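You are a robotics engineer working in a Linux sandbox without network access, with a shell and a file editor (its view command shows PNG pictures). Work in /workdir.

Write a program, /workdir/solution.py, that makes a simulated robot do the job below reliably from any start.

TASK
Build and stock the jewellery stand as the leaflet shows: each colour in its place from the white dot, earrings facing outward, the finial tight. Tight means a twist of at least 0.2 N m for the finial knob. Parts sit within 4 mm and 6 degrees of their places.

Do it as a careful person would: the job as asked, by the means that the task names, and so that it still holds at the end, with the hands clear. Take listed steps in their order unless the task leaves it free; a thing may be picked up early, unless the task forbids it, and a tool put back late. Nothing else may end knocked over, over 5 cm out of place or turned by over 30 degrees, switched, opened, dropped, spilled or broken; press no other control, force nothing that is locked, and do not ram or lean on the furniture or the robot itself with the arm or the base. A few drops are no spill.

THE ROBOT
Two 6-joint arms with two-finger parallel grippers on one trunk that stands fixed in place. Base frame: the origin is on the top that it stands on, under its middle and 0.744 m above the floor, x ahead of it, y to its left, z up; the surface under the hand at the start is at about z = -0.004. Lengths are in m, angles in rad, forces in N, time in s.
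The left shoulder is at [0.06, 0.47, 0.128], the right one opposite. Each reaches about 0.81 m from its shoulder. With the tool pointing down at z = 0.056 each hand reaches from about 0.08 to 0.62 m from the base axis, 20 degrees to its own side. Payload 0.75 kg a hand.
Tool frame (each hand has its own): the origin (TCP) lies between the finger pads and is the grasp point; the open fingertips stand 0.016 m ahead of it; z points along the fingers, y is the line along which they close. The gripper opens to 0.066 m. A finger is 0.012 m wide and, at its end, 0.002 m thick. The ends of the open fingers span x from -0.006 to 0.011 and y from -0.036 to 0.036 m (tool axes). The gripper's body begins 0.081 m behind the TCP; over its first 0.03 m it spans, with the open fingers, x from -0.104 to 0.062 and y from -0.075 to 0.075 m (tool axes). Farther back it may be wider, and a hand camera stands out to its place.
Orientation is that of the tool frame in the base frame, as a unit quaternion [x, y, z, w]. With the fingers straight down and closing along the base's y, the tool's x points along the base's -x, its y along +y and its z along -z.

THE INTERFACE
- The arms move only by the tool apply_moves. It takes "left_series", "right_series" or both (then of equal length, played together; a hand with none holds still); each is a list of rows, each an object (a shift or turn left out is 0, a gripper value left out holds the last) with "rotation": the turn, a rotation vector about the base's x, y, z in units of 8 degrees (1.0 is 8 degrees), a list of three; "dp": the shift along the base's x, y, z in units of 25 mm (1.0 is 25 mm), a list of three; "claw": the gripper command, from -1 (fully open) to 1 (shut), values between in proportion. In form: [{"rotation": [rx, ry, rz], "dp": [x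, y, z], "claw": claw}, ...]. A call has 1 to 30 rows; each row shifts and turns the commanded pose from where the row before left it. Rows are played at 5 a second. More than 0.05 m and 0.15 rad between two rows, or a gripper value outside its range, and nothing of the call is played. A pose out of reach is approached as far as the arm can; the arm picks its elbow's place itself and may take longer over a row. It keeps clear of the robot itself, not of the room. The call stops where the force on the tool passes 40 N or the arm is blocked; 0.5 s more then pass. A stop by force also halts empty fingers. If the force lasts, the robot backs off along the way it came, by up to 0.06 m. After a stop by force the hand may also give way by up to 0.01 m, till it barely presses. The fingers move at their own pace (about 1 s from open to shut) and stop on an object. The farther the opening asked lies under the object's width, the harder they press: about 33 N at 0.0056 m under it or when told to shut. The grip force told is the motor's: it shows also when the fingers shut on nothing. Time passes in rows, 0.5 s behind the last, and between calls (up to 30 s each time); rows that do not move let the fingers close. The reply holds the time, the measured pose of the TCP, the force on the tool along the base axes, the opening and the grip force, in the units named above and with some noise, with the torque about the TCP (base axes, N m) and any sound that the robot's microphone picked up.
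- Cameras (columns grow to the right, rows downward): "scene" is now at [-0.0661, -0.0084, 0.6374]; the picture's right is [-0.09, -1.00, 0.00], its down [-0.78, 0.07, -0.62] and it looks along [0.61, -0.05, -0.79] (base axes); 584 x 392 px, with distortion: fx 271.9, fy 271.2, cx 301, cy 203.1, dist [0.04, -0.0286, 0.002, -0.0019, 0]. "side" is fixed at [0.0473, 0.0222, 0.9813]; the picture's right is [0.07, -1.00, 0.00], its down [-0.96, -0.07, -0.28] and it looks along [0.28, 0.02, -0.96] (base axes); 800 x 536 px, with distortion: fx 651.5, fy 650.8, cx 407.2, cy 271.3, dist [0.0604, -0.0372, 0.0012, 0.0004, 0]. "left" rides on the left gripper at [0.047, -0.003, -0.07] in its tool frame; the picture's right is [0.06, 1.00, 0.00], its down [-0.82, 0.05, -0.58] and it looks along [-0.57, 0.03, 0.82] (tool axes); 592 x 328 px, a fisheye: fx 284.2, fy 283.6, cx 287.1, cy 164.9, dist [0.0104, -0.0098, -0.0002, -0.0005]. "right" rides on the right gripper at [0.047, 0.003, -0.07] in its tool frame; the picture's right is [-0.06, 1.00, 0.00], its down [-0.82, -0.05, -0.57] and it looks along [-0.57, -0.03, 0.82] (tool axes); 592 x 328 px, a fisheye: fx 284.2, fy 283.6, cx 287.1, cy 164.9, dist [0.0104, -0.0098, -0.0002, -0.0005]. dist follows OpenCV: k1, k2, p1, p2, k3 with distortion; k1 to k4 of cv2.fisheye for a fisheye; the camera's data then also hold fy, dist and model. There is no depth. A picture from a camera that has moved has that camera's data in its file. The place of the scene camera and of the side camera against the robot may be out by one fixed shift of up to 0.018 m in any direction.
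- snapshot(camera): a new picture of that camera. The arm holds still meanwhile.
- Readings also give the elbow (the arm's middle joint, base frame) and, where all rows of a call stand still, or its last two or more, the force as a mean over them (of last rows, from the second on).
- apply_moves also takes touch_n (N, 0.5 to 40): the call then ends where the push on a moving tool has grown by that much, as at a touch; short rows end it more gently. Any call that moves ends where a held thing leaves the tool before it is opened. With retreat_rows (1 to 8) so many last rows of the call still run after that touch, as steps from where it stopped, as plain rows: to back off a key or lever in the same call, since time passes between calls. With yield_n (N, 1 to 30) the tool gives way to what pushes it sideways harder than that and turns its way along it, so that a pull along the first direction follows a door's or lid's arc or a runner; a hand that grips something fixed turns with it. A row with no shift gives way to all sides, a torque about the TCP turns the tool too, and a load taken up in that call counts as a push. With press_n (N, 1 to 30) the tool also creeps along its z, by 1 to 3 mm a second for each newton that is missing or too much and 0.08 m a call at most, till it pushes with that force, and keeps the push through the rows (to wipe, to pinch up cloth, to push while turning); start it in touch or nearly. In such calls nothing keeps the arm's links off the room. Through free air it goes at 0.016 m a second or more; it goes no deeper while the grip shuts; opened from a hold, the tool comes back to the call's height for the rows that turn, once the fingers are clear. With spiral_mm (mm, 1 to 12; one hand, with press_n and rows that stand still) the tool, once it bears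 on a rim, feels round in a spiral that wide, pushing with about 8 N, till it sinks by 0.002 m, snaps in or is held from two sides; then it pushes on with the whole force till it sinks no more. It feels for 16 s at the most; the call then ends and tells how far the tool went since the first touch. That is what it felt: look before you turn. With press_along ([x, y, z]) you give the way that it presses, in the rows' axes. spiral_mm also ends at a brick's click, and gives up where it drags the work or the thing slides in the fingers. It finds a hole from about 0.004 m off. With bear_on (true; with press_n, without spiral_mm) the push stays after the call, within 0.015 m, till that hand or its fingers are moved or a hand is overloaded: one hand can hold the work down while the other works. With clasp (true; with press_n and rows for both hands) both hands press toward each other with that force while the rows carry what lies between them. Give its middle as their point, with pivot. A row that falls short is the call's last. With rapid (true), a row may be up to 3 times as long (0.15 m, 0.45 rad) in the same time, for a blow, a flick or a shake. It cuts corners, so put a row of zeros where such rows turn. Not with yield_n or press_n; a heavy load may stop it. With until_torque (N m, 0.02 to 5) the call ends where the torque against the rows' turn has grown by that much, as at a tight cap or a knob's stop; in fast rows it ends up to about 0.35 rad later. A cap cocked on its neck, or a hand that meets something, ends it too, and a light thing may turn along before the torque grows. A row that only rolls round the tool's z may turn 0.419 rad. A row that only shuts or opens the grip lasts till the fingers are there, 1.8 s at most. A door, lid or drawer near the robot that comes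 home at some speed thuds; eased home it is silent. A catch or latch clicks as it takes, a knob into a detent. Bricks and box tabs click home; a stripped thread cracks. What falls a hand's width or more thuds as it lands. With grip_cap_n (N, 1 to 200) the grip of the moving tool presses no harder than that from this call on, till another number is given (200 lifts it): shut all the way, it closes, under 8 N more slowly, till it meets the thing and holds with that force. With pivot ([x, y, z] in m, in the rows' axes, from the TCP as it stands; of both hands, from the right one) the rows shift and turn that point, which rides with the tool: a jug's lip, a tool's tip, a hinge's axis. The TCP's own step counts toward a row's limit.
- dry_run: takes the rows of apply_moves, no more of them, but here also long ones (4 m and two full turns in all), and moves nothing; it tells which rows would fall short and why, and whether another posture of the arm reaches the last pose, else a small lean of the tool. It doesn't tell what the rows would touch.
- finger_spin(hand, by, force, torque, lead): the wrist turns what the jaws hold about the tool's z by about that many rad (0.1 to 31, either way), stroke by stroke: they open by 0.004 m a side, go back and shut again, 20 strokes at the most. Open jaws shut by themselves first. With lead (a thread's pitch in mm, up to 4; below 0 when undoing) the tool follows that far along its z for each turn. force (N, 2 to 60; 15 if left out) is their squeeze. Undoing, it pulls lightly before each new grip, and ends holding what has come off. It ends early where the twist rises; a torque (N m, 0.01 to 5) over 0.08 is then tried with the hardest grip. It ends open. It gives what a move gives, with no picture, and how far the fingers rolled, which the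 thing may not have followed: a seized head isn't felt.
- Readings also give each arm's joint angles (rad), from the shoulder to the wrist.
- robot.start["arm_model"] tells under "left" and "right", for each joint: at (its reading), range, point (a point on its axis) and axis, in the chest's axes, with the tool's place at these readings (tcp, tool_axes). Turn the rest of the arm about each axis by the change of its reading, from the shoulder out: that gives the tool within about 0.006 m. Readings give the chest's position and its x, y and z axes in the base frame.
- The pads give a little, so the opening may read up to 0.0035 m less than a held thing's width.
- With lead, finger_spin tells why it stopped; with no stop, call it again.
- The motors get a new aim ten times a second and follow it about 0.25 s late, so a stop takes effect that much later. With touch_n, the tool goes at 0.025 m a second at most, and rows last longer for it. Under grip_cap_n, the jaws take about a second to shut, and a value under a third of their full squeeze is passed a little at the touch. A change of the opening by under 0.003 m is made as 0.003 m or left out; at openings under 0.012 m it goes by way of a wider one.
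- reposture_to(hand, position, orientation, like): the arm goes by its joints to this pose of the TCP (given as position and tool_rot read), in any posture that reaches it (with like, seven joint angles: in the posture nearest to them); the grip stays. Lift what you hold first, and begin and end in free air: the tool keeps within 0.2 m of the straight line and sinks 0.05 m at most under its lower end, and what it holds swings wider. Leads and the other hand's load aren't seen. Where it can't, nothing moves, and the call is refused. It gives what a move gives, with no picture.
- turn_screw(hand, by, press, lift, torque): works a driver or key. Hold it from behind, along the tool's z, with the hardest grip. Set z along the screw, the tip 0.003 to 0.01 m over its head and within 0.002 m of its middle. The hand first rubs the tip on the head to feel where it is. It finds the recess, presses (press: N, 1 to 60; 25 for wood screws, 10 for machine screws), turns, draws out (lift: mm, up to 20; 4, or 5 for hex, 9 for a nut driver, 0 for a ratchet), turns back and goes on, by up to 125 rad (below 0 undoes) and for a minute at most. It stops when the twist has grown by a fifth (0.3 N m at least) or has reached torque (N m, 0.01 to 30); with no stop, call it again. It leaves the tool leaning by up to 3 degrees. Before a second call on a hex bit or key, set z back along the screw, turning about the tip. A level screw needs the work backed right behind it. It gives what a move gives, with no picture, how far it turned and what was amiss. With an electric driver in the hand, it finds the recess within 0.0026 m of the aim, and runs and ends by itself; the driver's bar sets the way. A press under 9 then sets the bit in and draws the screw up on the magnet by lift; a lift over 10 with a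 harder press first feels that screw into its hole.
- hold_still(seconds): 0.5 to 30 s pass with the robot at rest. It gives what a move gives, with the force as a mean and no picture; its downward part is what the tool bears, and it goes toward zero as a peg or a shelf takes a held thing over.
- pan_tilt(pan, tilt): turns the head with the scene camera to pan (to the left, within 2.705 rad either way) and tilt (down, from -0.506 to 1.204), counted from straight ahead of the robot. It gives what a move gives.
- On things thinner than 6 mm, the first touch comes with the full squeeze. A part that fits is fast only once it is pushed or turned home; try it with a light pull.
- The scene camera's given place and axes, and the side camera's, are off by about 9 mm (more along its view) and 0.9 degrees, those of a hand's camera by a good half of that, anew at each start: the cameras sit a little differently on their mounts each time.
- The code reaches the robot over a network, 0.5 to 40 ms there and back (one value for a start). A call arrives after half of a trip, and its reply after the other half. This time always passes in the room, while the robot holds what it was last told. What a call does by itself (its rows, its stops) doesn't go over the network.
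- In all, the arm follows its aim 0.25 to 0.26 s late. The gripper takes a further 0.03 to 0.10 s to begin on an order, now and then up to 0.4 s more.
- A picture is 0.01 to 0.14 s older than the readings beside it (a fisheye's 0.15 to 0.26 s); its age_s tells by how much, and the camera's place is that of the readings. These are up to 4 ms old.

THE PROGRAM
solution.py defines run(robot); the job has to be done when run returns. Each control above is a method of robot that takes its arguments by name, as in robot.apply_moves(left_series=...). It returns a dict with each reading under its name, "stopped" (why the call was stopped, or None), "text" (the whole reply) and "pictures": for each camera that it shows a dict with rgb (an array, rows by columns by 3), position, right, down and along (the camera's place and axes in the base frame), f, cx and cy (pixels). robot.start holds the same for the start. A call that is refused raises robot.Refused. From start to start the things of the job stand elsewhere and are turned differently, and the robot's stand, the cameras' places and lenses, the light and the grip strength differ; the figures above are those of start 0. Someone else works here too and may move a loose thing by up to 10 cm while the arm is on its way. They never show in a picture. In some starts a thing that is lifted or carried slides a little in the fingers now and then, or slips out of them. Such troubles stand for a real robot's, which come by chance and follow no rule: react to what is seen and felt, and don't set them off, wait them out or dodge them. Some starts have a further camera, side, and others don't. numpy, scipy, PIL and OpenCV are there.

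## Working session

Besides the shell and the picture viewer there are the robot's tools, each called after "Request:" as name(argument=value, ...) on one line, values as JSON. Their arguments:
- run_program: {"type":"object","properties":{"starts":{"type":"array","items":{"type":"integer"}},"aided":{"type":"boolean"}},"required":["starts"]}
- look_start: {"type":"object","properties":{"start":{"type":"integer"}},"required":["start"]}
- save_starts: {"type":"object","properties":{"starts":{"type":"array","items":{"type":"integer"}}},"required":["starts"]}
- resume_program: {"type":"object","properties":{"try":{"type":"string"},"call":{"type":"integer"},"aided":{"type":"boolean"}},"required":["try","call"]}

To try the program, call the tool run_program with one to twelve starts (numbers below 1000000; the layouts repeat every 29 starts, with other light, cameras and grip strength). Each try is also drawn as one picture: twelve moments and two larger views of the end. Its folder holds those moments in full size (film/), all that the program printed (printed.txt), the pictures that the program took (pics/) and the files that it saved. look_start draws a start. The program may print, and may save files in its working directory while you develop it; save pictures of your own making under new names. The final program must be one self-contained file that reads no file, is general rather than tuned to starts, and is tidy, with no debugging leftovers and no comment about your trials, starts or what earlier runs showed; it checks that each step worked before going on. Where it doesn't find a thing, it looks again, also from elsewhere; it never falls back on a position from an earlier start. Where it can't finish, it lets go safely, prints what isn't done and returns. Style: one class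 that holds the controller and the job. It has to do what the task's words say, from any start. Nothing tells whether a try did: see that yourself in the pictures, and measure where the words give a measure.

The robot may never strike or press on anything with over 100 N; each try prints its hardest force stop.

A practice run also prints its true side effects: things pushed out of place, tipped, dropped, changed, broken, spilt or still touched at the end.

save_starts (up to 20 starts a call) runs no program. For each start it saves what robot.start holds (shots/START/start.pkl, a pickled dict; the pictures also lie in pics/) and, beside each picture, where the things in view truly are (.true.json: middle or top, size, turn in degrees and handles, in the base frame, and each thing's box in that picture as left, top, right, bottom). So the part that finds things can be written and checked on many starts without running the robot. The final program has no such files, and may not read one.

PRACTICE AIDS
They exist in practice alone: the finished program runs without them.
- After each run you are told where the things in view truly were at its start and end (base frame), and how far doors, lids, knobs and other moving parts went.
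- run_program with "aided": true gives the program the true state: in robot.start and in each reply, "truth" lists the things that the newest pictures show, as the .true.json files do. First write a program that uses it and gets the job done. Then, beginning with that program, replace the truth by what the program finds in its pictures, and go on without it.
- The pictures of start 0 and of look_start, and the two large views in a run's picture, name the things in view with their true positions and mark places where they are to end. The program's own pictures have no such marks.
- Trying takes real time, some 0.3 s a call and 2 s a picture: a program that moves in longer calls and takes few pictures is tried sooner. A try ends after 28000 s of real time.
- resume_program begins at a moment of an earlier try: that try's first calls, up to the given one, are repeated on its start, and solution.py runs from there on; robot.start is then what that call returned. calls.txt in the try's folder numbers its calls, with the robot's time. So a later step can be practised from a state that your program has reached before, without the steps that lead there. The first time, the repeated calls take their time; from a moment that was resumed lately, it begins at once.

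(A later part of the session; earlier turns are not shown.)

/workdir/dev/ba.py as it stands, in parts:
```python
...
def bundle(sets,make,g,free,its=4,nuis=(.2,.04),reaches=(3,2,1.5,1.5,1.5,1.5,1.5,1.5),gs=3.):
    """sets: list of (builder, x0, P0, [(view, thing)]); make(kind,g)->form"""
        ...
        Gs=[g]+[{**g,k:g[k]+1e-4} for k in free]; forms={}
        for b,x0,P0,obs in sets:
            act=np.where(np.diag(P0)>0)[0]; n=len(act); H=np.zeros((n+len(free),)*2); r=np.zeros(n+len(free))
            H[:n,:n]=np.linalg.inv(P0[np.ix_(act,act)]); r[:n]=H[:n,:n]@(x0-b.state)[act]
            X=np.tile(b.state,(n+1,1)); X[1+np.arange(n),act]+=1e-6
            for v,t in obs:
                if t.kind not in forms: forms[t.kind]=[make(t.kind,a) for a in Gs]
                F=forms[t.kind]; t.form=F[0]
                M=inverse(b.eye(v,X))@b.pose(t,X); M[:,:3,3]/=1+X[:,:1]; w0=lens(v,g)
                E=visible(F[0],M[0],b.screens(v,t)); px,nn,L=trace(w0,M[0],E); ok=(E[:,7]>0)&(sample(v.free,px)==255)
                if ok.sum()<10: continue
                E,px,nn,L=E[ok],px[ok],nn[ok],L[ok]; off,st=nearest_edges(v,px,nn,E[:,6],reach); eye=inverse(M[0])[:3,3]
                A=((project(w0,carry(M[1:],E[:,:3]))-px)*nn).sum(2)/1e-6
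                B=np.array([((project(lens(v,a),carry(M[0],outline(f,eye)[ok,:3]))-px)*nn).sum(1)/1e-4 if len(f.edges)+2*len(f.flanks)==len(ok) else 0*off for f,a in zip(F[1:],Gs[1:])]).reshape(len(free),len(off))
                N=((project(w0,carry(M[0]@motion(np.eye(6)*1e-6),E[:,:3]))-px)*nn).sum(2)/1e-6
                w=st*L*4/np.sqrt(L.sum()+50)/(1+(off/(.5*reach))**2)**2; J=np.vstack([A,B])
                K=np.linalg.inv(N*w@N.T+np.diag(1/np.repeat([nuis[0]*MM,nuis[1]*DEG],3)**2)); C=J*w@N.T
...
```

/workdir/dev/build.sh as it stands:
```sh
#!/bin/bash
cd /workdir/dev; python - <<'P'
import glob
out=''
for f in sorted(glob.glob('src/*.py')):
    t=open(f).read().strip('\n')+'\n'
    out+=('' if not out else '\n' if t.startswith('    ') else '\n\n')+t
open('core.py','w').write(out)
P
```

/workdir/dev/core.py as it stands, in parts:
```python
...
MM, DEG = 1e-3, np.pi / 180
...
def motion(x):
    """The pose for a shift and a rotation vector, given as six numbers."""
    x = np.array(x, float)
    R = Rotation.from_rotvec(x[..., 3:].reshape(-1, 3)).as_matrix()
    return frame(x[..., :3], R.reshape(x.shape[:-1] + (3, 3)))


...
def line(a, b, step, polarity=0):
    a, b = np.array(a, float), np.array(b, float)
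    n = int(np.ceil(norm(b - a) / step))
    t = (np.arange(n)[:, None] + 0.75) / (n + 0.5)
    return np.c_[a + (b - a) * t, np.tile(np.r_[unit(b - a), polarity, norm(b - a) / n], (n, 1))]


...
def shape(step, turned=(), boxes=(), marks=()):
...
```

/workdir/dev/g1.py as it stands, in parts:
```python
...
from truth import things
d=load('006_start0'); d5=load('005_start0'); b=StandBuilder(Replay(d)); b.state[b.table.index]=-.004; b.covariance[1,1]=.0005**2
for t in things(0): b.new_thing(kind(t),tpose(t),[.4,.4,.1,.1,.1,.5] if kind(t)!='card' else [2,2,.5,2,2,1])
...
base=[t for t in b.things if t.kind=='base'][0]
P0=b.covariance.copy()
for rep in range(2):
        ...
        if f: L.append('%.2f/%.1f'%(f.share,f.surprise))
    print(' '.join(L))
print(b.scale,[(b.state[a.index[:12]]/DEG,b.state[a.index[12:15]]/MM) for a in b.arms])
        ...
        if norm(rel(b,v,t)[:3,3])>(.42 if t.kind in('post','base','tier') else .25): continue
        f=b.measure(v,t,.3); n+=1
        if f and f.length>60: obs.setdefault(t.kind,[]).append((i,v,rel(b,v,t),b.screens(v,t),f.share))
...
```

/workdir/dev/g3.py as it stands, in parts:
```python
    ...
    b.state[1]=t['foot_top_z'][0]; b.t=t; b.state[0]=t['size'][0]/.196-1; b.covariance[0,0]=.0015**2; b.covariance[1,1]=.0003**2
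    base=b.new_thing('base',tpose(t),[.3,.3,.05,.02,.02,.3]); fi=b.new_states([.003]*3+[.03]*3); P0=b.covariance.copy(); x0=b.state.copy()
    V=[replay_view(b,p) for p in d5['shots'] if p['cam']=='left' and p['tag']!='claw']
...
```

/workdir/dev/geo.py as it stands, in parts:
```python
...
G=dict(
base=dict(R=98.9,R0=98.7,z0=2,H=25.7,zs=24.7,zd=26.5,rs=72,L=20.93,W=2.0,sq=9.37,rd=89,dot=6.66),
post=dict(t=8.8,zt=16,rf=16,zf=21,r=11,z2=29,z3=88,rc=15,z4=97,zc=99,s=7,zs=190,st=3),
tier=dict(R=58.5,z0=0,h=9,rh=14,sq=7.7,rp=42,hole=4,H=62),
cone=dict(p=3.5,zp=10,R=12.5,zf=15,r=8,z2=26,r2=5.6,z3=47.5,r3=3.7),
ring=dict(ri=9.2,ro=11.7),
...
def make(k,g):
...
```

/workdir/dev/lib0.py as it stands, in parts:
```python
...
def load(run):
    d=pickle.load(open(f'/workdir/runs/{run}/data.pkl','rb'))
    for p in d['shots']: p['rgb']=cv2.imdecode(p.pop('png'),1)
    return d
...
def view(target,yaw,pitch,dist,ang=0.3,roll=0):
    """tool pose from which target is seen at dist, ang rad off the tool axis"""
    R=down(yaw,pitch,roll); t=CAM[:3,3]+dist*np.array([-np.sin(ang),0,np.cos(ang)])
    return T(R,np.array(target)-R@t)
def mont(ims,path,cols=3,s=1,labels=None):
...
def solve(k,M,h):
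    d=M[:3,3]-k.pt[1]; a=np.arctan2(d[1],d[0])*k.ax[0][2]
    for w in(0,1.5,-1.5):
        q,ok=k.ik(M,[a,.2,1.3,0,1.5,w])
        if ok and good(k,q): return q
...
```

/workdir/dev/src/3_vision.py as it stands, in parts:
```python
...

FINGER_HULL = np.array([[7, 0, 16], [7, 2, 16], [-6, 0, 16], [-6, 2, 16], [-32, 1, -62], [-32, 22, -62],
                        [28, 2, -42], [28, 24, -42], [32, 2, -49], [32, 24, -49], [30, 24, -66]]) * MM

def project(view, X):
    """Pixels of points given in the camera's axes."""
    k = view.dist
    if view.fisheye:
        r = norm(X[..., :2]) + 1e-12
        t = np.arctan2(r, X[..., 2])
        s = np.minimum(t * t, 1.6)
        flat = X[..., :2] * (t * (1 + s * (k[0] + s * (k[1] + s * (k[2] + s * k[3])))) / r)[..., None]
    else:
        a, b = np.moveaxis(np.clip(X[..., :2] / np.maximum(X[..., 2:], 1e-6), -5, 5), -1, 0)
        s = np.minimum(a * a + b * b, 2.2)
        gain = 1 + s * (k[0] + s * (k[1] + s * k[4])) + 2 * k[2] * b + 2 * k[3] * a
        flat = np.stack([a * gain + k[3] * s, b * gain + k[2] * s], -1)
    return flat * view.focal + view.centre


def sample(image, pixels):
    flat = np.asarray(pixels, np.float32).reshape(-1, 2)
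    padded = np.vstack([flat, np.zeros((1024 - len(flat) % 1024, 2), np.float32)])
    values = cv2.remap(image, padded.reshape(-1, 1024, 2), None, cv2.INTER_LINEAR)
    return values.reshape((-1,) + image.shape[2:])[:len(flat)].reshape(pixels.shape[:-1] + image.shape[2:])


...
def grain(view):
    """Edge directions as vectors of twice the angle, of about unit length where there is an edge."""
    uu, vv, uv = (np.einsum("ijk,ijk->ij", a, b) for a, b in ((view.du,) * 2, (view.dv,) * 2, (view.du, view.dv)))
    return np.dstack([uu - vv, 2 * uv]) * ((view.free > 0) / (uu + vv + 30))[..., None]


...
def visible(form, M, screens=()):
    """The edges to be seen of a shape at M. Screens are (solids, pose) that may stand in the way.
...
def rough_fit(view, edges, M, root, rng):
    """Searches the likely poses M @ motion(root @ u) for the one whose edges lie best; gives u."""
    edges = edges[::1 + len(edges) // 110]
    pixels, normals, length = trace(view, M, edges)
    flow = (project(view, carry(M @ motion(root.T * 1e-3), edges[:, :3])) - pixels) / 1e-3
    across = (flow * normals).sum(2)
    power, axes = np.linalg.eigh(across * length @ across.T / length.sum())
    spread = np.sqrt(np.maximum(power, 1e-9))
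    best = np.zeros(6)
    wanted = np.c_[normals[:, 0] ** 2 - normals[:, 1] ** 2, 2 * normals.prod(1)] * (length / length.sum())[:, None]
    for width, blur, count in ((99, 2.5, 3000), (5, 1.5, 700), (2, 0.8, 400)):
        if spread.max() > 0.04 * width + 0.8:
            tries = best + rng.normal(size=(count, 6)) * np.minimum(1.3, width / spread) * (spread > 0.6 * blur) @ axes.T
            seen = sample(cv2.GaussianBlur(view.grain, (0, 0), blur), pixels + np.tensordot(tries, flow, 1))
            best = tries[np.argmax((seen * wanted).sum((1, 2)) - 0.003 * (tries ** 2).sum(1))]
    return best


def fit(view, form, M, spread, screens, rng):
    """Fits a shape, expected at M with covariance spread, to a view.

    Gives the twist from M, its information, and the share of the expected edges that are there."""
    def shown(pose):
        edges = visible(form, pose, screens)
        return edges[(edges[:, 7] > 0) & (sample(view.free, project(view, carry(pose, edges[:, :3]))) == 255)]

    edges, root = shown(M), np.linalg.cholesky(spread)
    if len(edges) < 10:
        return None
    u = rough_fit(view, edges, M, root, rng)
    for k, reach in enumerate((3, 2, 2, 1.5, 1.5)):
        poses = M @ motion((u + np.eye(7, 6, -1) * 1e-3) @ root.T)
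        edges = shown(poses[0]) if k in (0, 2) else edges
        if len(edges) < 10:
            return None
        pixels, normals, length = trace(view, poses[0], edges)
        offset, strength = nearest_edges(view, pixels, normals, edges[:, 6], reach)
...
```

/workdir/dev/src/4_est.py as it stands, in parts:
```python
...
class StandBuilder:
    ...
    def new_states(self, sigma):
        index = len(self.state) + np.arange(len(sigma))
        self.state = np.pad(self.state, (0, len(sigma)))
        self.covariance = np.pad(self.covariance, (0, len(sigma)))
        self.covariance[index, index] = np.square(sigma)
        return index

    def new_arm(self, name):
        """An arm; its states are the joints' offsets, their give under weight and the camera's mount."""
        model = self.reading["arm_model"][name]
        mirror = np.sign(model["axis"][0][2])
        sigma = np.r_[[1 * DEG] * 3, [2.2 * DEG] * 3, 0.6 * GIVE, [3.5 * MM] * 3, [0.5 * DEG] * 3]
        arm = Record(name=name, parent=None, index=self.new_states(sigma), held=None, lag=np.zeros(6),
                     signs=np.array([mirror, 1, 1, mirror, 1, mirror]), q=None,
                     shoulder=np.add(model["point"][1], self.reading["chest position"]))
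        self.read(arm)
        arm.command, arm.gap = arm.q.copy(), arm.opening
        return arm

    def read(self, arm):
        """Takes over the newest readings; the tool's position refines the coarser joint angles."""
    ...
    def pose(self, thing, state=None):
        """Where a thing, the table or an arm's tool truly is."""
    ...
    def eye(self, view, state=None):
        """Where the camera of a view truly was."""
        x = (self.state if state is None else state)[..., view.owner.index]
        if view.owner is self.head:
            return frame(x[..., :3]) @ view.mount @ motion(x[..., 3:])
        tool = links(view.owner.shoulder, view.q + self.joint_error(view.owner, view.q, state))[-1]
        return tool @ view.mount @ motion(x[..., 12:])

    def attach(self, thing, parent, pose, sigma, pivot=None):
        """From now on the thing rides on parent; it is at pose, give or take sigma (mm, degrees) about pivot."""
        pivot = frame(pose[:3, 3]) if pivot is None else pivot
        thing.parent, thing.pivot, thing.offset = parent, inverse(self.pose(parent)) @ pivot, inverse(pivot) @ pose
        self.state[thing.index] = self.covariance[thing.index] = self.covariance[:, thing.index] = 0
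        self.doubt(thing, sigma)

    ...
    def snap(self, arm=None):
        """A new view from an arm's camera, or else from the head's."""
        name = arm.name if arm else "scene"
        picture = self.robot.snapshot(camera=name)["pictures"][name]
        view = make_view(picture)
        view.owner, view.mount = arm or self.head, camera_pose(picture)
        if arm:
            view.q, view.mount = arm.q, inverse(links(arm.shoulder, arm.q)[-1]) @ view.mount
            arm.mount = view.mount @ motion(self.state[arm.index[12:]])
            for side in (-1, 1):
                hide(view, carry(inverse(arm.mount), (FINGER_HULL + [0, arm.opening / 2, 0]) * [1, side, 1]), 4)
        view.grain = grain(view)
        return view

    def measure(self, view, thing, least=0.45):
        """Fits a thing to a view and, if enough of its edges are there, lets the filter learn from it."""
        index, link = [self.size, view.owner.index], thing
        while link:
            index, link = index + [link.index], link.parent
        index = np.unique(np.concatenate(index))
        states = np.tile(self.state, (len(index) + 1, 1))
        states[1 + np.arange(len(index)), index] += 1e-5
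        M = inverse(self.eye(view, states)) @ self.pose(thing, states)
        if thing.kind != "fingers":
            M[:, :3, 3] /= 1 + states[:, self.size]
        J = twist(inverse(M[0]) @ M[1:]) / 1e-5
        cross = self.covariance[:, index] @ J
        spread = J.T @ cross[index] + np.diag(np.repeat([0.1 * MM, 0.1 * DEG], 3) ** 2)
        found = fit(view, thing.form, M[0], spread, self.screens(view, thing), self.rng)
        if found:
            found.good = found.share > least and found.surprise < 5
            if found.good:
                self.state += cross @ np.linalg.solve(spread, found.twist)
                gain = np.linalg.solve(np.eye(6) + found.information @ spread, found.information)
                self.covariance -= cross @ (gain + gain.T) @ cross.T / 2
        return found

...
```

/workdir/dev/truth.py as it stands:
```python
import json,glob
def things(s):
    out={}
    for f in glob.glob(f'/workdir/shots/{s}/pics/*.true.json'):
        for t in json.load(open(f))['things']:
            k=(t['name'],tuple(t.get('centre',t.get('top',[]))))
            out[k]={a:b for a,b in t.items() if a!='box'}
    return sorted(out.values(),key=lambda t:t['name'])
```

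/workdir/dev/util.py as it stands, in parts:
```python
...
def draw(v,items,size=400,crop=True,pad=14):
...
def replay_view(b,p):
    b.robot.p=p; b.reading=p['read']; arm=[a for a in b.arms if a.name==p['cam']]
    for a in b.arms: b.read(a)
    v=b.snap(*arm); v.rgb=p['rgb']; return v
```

View /tmp/v/a.png

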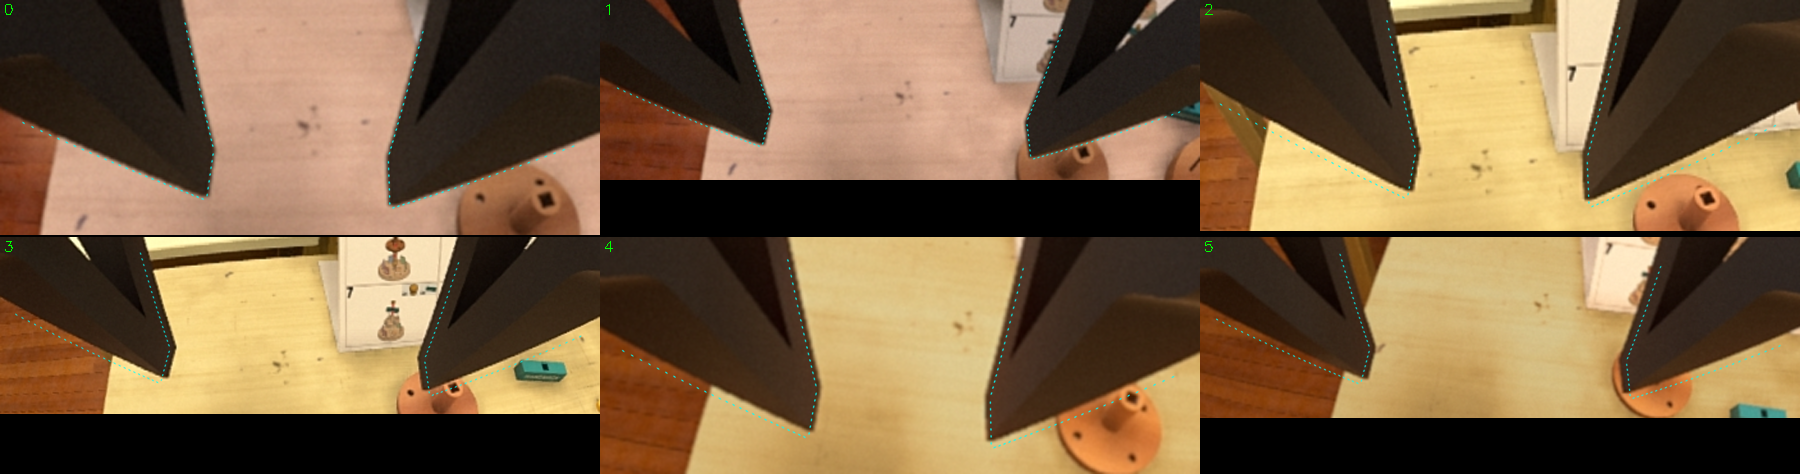

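```bash
cd /workdir/dev; sed -i "s|M\[:,:3,3\]/=1+X\[:,:1\];|M[:,:3,3]/=1+X[:,:1]*(t.kind!='fingers');|" ba.py; sed -i 's/b.new_states(\[.003\]\*3+\[.03\]\*3)/b.new_states([.0003]*3+[.003]*3)/' g3.py; python g3.py | tail -4
```

```text
R=98.68(0.11) R0=98.50(0.13) z0=1.47(0.52) H=25.12(0.51) zs=24.15(0.50) zd=26.12(0.51) rs=71.83(0.08) L=20.89(0.06) W=2.01(0.02) sq=9.34(0.04) rd=88.81(0.13) dot=6.64(0.06) ax=-11.86(0.47) ay=2.85(0.18) bx=-1.18(0.31) by=-0.10(0.12) bz=14.62(0.53) cx=9.22(0.28) cz=14.66(0.53) ex=16.53(0.40) ey=19.30(0.97) {'base': 0.824, 'fingers': 0.902, 'fingers': 0.943, 'fingers': 0.934, 'fingers': 0.959}
   0.3 [-0.32  0.32 -0.01] [-0.05 -0.22  0.02  0.89 -0.42 -0.71] [ 1.05  3.08 -1.53  7.07 -1.05  7.86]
   -0.1 [ 0.47 -0.77  0.03] [ 0.05 -0.3  -0.06  0.38  0.23  0.44] [-0.36 -4.62  1.4   1.92 11.23  8.35]
   -0.2 [ 0.21 -0.42 -0.01] [ 0.   -0.3   0.04  0.18  0.19  0.34] [-1.4  -0.99 -3.88  5.17  6.05  2.3 ]
```

```bash
cd /workdir/dev; python - <<'E'
p='src/3_vision.py'; t=open(p).read()
a=t.index("FINGER_HULL"); b=t.index("def project")
t=t[:a]+'''FINGER_EDGE = np.array([[-11.9, 2.85, -15], [-1.2, -0.1, 14.6], [9.2, -0.1, 14.6], [16.5, 19.3, -25]])
FINGER_HULL = np.vstack([FINGER_EDGE, [[-30, 6, -66], [-30, 26, -66], [25, 5, -43], [25, 26, -43], [26, 26, -68]]]) * MM


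'''+t[b:]
a=t.index("    best = np.zeros(6)\n"); b=t.index("def fit(")
t=t[:a]+'''    wanted = np.c_[normals[:, 0] ** 2 - normals[:, 1] ** 2, 2 * normals.prod(1)] * (length / length.sum())[:, None]
    best = np.zeros((1, 6))
    for width, blur in ((np.inf, 2.5), (4, 1.5), (1.5, 0.8)):
        if spread.max() > blur:
            sigma = np.minimum(1.3, width / spread) * (spread > 0.5 * blur)
            count = int(np.clip(np.prod(1 + 3 * sigma * spread / blur), 600, 7000))
            tries = np.resize(best, (count, 6)) + rng.normal(size=(count, 6)) * sigma @ axes.T
            seen = sample(cv2.GaussianBlur(view.grain, (0, 0), blur), pixels + np.tensordot(tries, flow, 1))
            best = tries[np.argsort(0.003 * (tries ** 2).sum(1) - np.tensordot(seen, wanted))[:int(2 * blur ** 2)]]
    return best[0]


'''+t[b:]
open(p,'w').write(t)
p='src/4_est.py'; t=open(p).read()
t=t.replace('''            arm.mount = view.mount @ motion(self.state[arm.index[12:]])
''','''            if arm.mount is None and not self.measure_fingers(view):
                return view
            arm.mount = view.mount @ motion(self.state[arm.index[12:]])
''').replace("q=None,","q=None, mount=None,")
t=t.replace('''    def measure(self''','''    def measure_fingers(self, view):
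        """The fingers in a hand camera's picture tell how the camera sits on its mount."""
        arm, edges = view.owner, []
        for side in (-1, 1):
            corners = (FINGER_EDGE + [0, arm.opening / 2 / MM, 0]) * [1, side, 1]
            edges += [line(a, b, 1.5, -side) for a, b in zip(corners, corners[1:])]
        form = shape(9, boxes=[(1, 1, -200, -199)], marks=edges)
        fingers = Record(kind="fingers", form=form, index=self.new_states([0] * 6))
        self.attach(fingers, arm, self.pose(arm), [0.25] * 6)
        view.grain = grain(view)
        return self.measure(view, fingers, 0.55).good

    def measure(self''')
t=t.replace('''        if found:
            found.good = found.share > least and found.surprise < 5
            if found.good:
                self.state += cross @ np.linalg.solve(spread, found.twist)
                gain = np.linalg.solve(np.eye(6) + found.information @ spread, found.information)
                self.covariance -= cross @ (gain + gain.T) @ cross.T / 2
''','''        found.good = found.share > least and found.surprise < 5
        if found.good:
            self.state += cross @ np.linalg.solve(spread, found.twist)
            gain = np.linalg.solve(np.eye(6) + found.information @ spread, found.information)
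            self.covariance -= cross @ (gain + gain.T) @ cross.T / 2
''')
open(p,'w').write(t)
p='src/3_vision.py'; t=open(p).read()
t=t.replace("return None","return Record(share=0, length=0, surprise=0)")
open(p,'w').write(t)
t=open('geo.py').read()
t=t.replace("R=98.9,R0=98.7,z0=2,H=25.7,zs=24.7,zd=26.5,rs=72,L=20.93,W=2.0,sq=9.37,rd=89,dot=6.66","R=98.8,R0=98.6,z0=1.8,H=25.5,zs=24.5,zd=26.5,rs=71.9,L=20.9,W=2.0,sq=9.35,rd=88.9,dot=6.65")
open('geo.py','w').write(t)
t=open('g1.py').read()
t=t.replace("b.covariance[1,1]=.0005**2","b.covariance[1,1]=.0003**2; b.state[0]=-.02; b.covariance[0,0]=.001**2")
t=t.replace("P0=b.covariance.copy()","replay_view(b,d5['shots'][40]); replay_view(b,d5['shots'][70]); print([a.mount is None for a in b.arms]); P0=b.covariance.copy()").replace("    print(' '.join(L))","    print(' '.join(L[36:]))")
t=t.replace("f=b.measure(v,t,.3)","f=b.measure(v,t,.42 if t.kind!='finial' else .3)")
open('g1.py','w').write(t)
E
./build.sh; python g1.py
```

```text
[False, False]
0.76/2.5 0.76/0.7 0.77/0.4 0.80/1.5 0.84/1.3 0.85/0.9 0.78/0.9 0.89/2.6 0.84/1.6 0.80/1.7 0.87/1.5 0.82/1.5 0.85/0.9 0.83/0.6 0.84/0.7 0.74/1.1 0.80/1.2 0.80/0.8 0.79/0.9 0.67/0.8 0.79/1.2 0.81/1.1 0.77/0.5 0.78/1.7 0.74/0.5 0.75/0.6 0.77/0.5 0.76/0.8 0.67/1.2 0.76/0.7 0.87/0.8 0.81/0.3 0.73/0.6 0.67/1.1 0.66/0.8 0.80/1.2 0.86/0.7 0.76/0.6 0.75/0.5
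0.77/1.9 0.77/0.5 0.77/0.3 0.81/0.4 0.86/1.1 0.86/1.0 0.78/1.0 0.89/1.1 0.85/0.6 0.79/1.2 0.87/1.0 0.83/0.8 0.85/0.5 0.83/0.3 0.84/0.9 0.74/0.8 0.82/0.9 0.80/0.8 0.79/1.1 0.66/1.0 0.80/0.9 0.81/0.8 0.77/0.5 0.78/0.9 0.73/0.6 0.75/0.5 0.77/0.1 0.76/0.8 0.67/0.7 0.76/0.7 0.87/0.7 0.81/0.3 0.73/0.4 0.66/0.8 0.65/0.8 0.81/1.0 0.86/0.7 0.75/0.4 0.74/0.5
0.9806547526617602 [(array([ 0.48,  0.27,  0.07, -0.25,  0.71,  1.08,  0.  ,  0.03,  0.07,  0.03,  0.21,  0.  ]), array([ 1.16,  3.17, -1.64])), (array([ 1.22,  0.07, -0.25, -1.46, -1.82, -0.23,  0.  ,  0.08,  0.12,  0.55,  0.06,  0.  ]), array([-1.52,  6.41, -6.18]))]
0.009313044018215604
base [(2, 0.74), (3, 0.78), (5, 0.9), (6, 0.9), (7, 0.87), (9, 0.82), (10, 0.72), (11, 0.66), (12, 0.8), (13, 0.76), (14, 0.67), (15, 0.65), (16, 0.79), (17, 0.76), (18, 0.77), (19, 0.96), (20, 0.71), (21, 0.77)]
tier [(2, 0.31), (3, 0.24), (4, 0.3), (5, 0.21), (6, 0.44), (7, 0.4), (10, 0.22), (12, 0.25), (15, 0.54), (17, 0.13)]
card [(6, 0.57), (6, 0.69), (7, 0.39), (7, 0.46), (8, 0.6), (8, 0.71), (8, 0.59), (9, 0.45), (9, 0.6), (9, 0.58), (14, 0.58)]
sign [(10, 0.73), (11, 0.82), (12, 0.83), (13, 0.82), (14, 0.74), (44, 0.86)]
ring [(10, 0.35), (12, 0.58), (20, 0.22), (22, 0.29), (23, 0.26), (26, 0.71), (27, 0.55), (33, 0.91), (34, 0.89), (35, 0.88), (35, 0.32), (36, 0.73), (36, 0.3), (37, 0.34), (38, 0.31), (39, 0.48), (44, 0.76)]
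cone [(19, 0.42), (20, 0.41), (21, 0.54), (22, 0.65), (37, 0.14), (38, 0.35), (39, 0.43)]
post [(20, 0.48), (22, 0.43), (23, 0.55), (24, 0.41), (25, 0.42), (26, 0.42), (27, 0.41), (28, 0.35), (29, 0.44), (30, 0.25), (31, 0.36), (32, 0.39), (33, 0.4), (34, 0.35), (35, 0.24), (36, 0.36), (37, 0.43)]
finial [(24, 0.51), (25, 0.38), (26, 0.3), (27, 0.19), (33, 0.17), (34, 0.17), (35, 0.16), (36, 0.28)]
```

View /tmp/v/a.png

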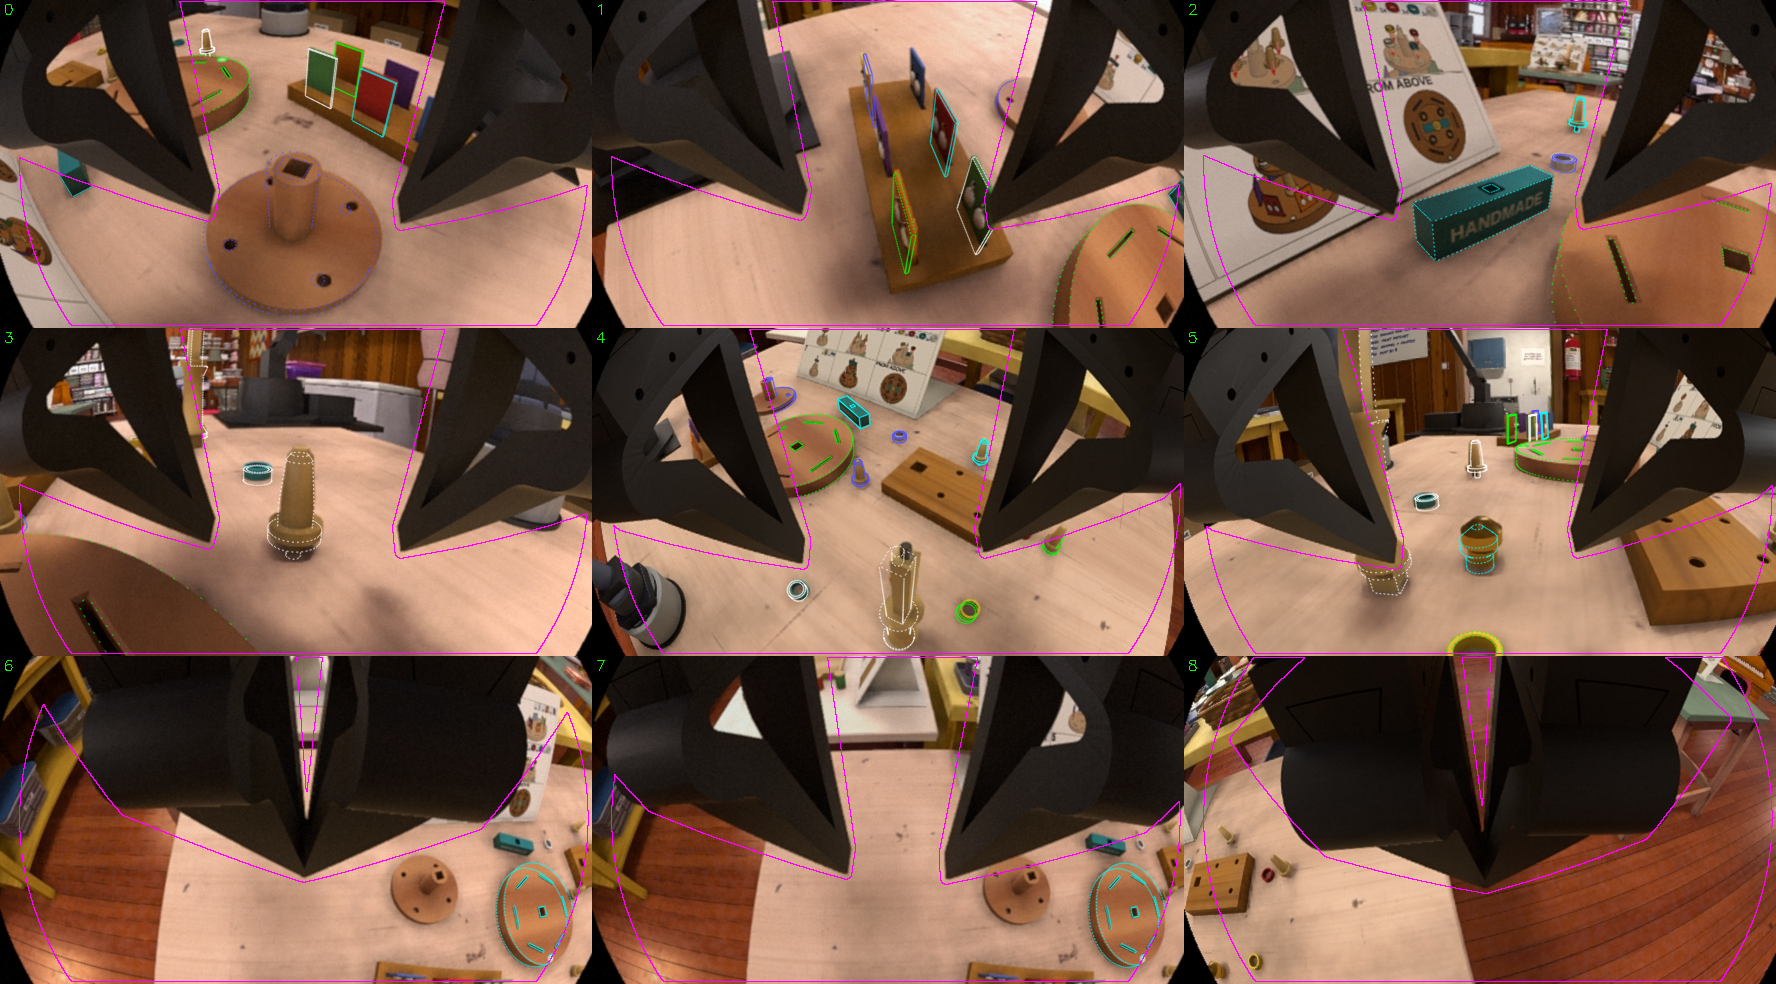

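```bash
cd /workdir/dev; sed -i 's/\[3.5 \* MM\] \* 3/[4 * MM] * 3/' src/4_est.py; ./build.sh; cat > g4.py <<'E'
from ba import *
import geo,sys
obs=pickle.load(open('/tmp/obs.pkl','rb'))
class One:
    def __init__(s,M,sc): s.M=M; s.state=np.zeros(7); s.sc=sc
    def eye(s,v,X=None): return np.eye(4)
    def pose(s,t,X=None): return s.M@motion((s.state if X is None else X)[...,1:])
    def screens(s,v,t): return s.sc
ims=[]; rng=np.random.default_rng(0)
show=dict(tier=(2,3,5),cone=(19,20,38),ring=(22,38),finial=(33,34,35),post=(22,28,30,32),sign=(11,),card=(7,9))
for k in sys.argv[1:]:
    g=geo.G[k]; P=np.diag([0]+[.002]*3+[.008]*3)**2; sets=[]; ids=[]
    for i,v,M,sc,sh in obs[k]:
        sets.append((One(M,sc),np.zeros(7),P,[(v,Record(kind=k))])); ids.append(i)
    for rep in range(2):
        for o,_,_,ob in sets:
            f=fit(ob[0][0],geo.make(k,g),o.M,P[1:,1:],o.sc,rng)
            if f.share: o.state[1:]=f.twist
        print(k,end=' '); g=bundle(sets,geo.make,g,list(g),5,reaches=(5,4,3,2,2) if not rep else (3,2,2,1.5,1.5),gs=1.)
    for i,(o,_,_,ob) in zip(ids,sets):
        if i in show[k]: ims.append(draw(ob[0][0],[(o.pose(0),visible(geo.make(k,g),o.pose(0),o.sc))],380,pad=7))
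mont(ims,'/tmp/v/a.png',5)
E
python g4.py tier cone ring finial post | awk 'NR%2==0'
```

```text
tier R=58.42(0.26) z0=1.15(0.50) h=12.48(0.49) rh=12.96(0.11) sq=6.25(0.09) rp=43.79(0.24) hole=4.17(0.10) H=62.57(0.48) {'tier': 0.822}
cone p=3.73(0.21) zp=9.71(0.23) R=12.42(0.09) zf=15.81(0.22) r=7.61(0.10) z2=24.74(0.86) r2=5.62(0.09) z3=46.28(0.26) r3=3.11(0.12) {'cone': 0.758}
ring ri=8.87(0.09) ro=11.50(0.06) {'ring': 0.771}
finial r0=9.78(0.14) z0=9.68(1.00) rw=7.00(0.85) zw=9.55(0.75) R=13.41(0.10) z1=14.75(0.25) z2=23.60(0.27) rt=3.96(0.44) H=31.22(0.35) {'finial': 0.757}
post t=9.06(0.09) zt=17.94(0.21) rf=16.07(0.12) zf=21.71(0.35) r=11.02(0.06) z2=30.49(0.55) z3=91.08(0.43) rc=16.13(0.12) z4=99.06(0.38) zc=103.06(0.25) s=6.14(0.03) zs=191.05(0.28) st=3.06(0.12) {'post': 0.747}
```

View /tmp/v/a.png

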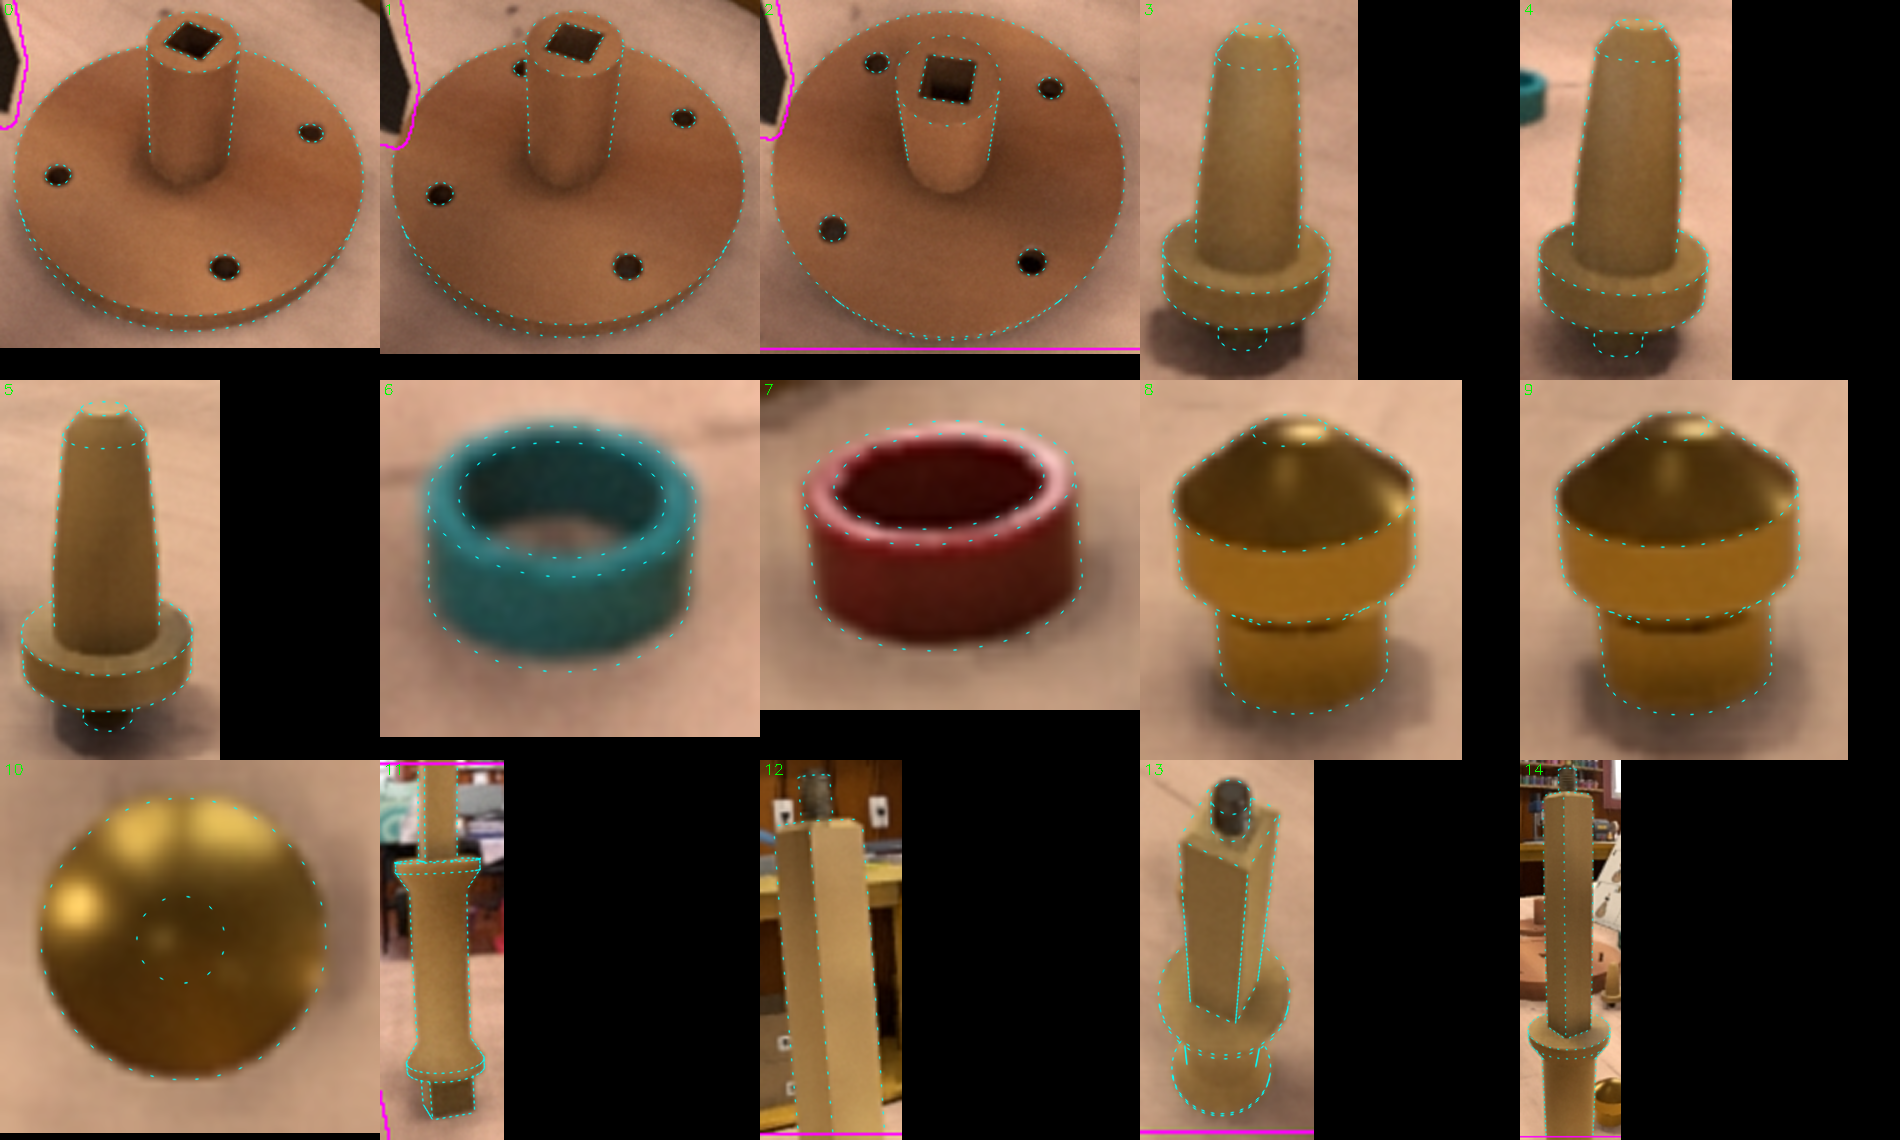

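```bash
cd /workdir/dev; python - <<'E'
import re
t=open('geo.py').read()
new=dict(post="t=9,zt=18,rf=16,zf=21.5,r=11,z2=30.5,z3=91,rc=16,z4=99.5,zc=103,s=6.1,zs=191,st=3",tier="R=58.4,z0=2.5,h=12.2,rh=13,sq=6.3,rp=43.9,hole=4.2,H=62",cone="p=3.8,zp=10,R=12.45,zf=16,r=7.6,z2=25,r2=5.6,z3=46.5,r3=3.1",ring="ri=8.9,ro=11.55",finial="r0=9.8,z0=9.6,rw=8.5,zw=12,R=13.4,z1=14.7,z2=23.6,rt=4,H=31.2",sign="sq=6.3,x=46,y=11")
for k,v in new.items(): t=re.sub(k+r"=dict\([^)]*\)",k+"=dict("+v+")",t)
open('geo.py','w').write(t)
t=open('g1.py').read()
t+='''
for t in b.things: print(t.kind,b.pose(t)[:3,3]*1e3,end='; ')
print(); print(b.scale,[(b.state[a.index[:12]]/DEG,b.state[a.index[12:15]]/MM) for a in b.arms])
sv=replay_view(b,d5['shots'][0])
print([round(b.measure(sv,t).share,2) for t in [base]+b.things])
V={i:replay_view(b,d['shots'][i]) for i in(3,6,7,8,9,14,25,30,34,38,40,41,42,43,44)}; V['s']=sv
b.robot=None; pickle.dump((b,V),open('/tmp/b.pkl','wb'))
mont([V[i].rgb for i in('s',40,41,43,44,30)],'/tmp/v/a.png',3,labels=('s',40,41,43,44,30))
'''
t=t.replace("    print(' '.join(L[36:]))","")
open('g1.py','w').write(t)
E
python g1.py; python g4.py tier sign card| awk 'NR%2==0'; python g1.py >/dev/null
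```

```text
[False, False]
0.980665020870901 [(array([ 0.48,  0.27,  0.07, -0.25,  0.71,  1.08,  0.  ,  0.03,  0.07,  0.03,  0.2 ,  0.  ]), array([ 1.16,  3.17, -1.64])), (array([ 1.22,  0.07, -0.25, -1.46, -1.82, -0.23,  0.  ,  0.08,  0.12,  0.55,  0.06,  0.  ]), array([-1.52,  6.42, -6.19]))]
0.00924347135755751
base [(2, 0.74), (3, 0.77), (5, 0.9), (6, 0.89), (7, 0.87), (9, 0.83), (10, 0.72), (11, 0.66), (12, 0.79), (13, 0.76), (14, 0.68), (15, 0.64), (16, 0.78), (17, 0.76), (18, 0.77), (19, 0.96), (20, 0.72), (21, 0.76)]
tier [(2, 0.73), (3, 0.71), (4, 0.7), (5, 0.75), (6, 0.71), (7, 0.73), (10, 0.52), (12, 0.43), (15, 0.59), (17, 0.24)]
card [(6, 0.54), (6, 0.68), (7, 0.38), (7, 0.48), (8, 0.6), (8, 0.7), (8, 0.59), (9, 0.42), (9, 0.6), (9, 0.58), (14, 0.57)]
sign [(10, 0.8), (11, 0.87), (12, 0.91), (13, 0.9), (14, 0.94), (44, 0.95)]
ring [(10, 0.32), (12, 0.64), (20, 0.26), (22, 0.32), (23, 0.63), (26, 0.72), (27, 0.6), (33, 0.86), (34, 0.83), (35, 0.85), (35, 0.36), (36, 0.74), (36, 0.34), (37, 0.3), (38, 0.54), (39, 0.51), (44, 0.77)]
cone [(19, 0.42), (20, 0.38), (21, 0.43), (22, 0.53), (37, 0.13), (38, 0.6), (39, 0.52)]
post [(20, 0.66), (22, 0.59), (23, 0.65), (24, 0.75), (25, 0.77), (26, 0.7), (27, 0.71), (28, 0.7), (29, 0.77), (30, 0.15), (31, 0.68), (32, 0.68), (33, 0.48), (34, 0.55), (35, 0.24), (36, 0.7), (37, 0.18)]
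finial [(24, 0.8), (25, 0.8), (26, 0.65), (27, 0.86), (33, 0.79), (34, 0.8), (35, 0.36), (36, 0.74)]
card [256.7  301.94   0.36]; card [191.57 242.11  -0.5 ]; card [226.36 381.47   0.47]; card [240.   232.48   0.26]; sign [481.41 101.4   -4.68]; base [337.2   83.72  -5.03]; ring [485.57 -16.93  -4.68]; ring [ 191.27 -118.32   -4.75]; ring [ 442.73 -281.42   -4.69]; ring [ 304.43 -279.69   -4.74]; cone [363.  -48.   -4.7]; cone [205.87 -10.12  -4.63]; cone [ 526.  -158.    -4.7]; cone [ 445.32 -322.04   -4.72]; tier [402.61 314.92  -4.67]; post [ 234.16 -242.09   -4.61]; finial [ 280.66 -198.6    -4.55]; 
0.9802846445191715 [(array([ 0.26,  0.32, -0.02, -0.03,  0.61,  1.13,  0.  ,  0.04,  0.1 , -0.01,  0.2 ,  0.  ]), array([ 1.34,  3.16, -1.72])), (array([ 1.11, -0.11,  0.53, -1.35, -1.93,  0.2 ,  0.  ,  0.1 ,  0.09,  0.88,  0.22,  0.  ]), array([-1.69,  6.22, -6.05]))]
[np.float64(0.82), np.float64(0.62), np.float64(0.35), np.float64(0.54), np.float64(0.56), np.float64(0.9), np.float64(0.81), np.float64(0.42), np.float64(0.82), np.float64(0.87), np.float64(0.69), np.float64(0.51), np.float64(0.62), np.float64(0.57), np.float64(0.81), np.float64(0.81), np.float64(0.69), np.float64(0.58)]
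tier R=58.28(0.26) z0=0.96(0.50) h=12.35(0.49) rh=12.92(0.11) sq=6.23(0.09) rp=43.68(0.24) hole=4.17(0.10) H=62.34(0.48) {'tier': 0.828}
sign sq=6.24(0.09) x=46.13(0.23) y=10.93(0.09) {'sign': 0.933}
card y=1.47(0.05) x=20.00(0.11) {'card': 0.638}
```

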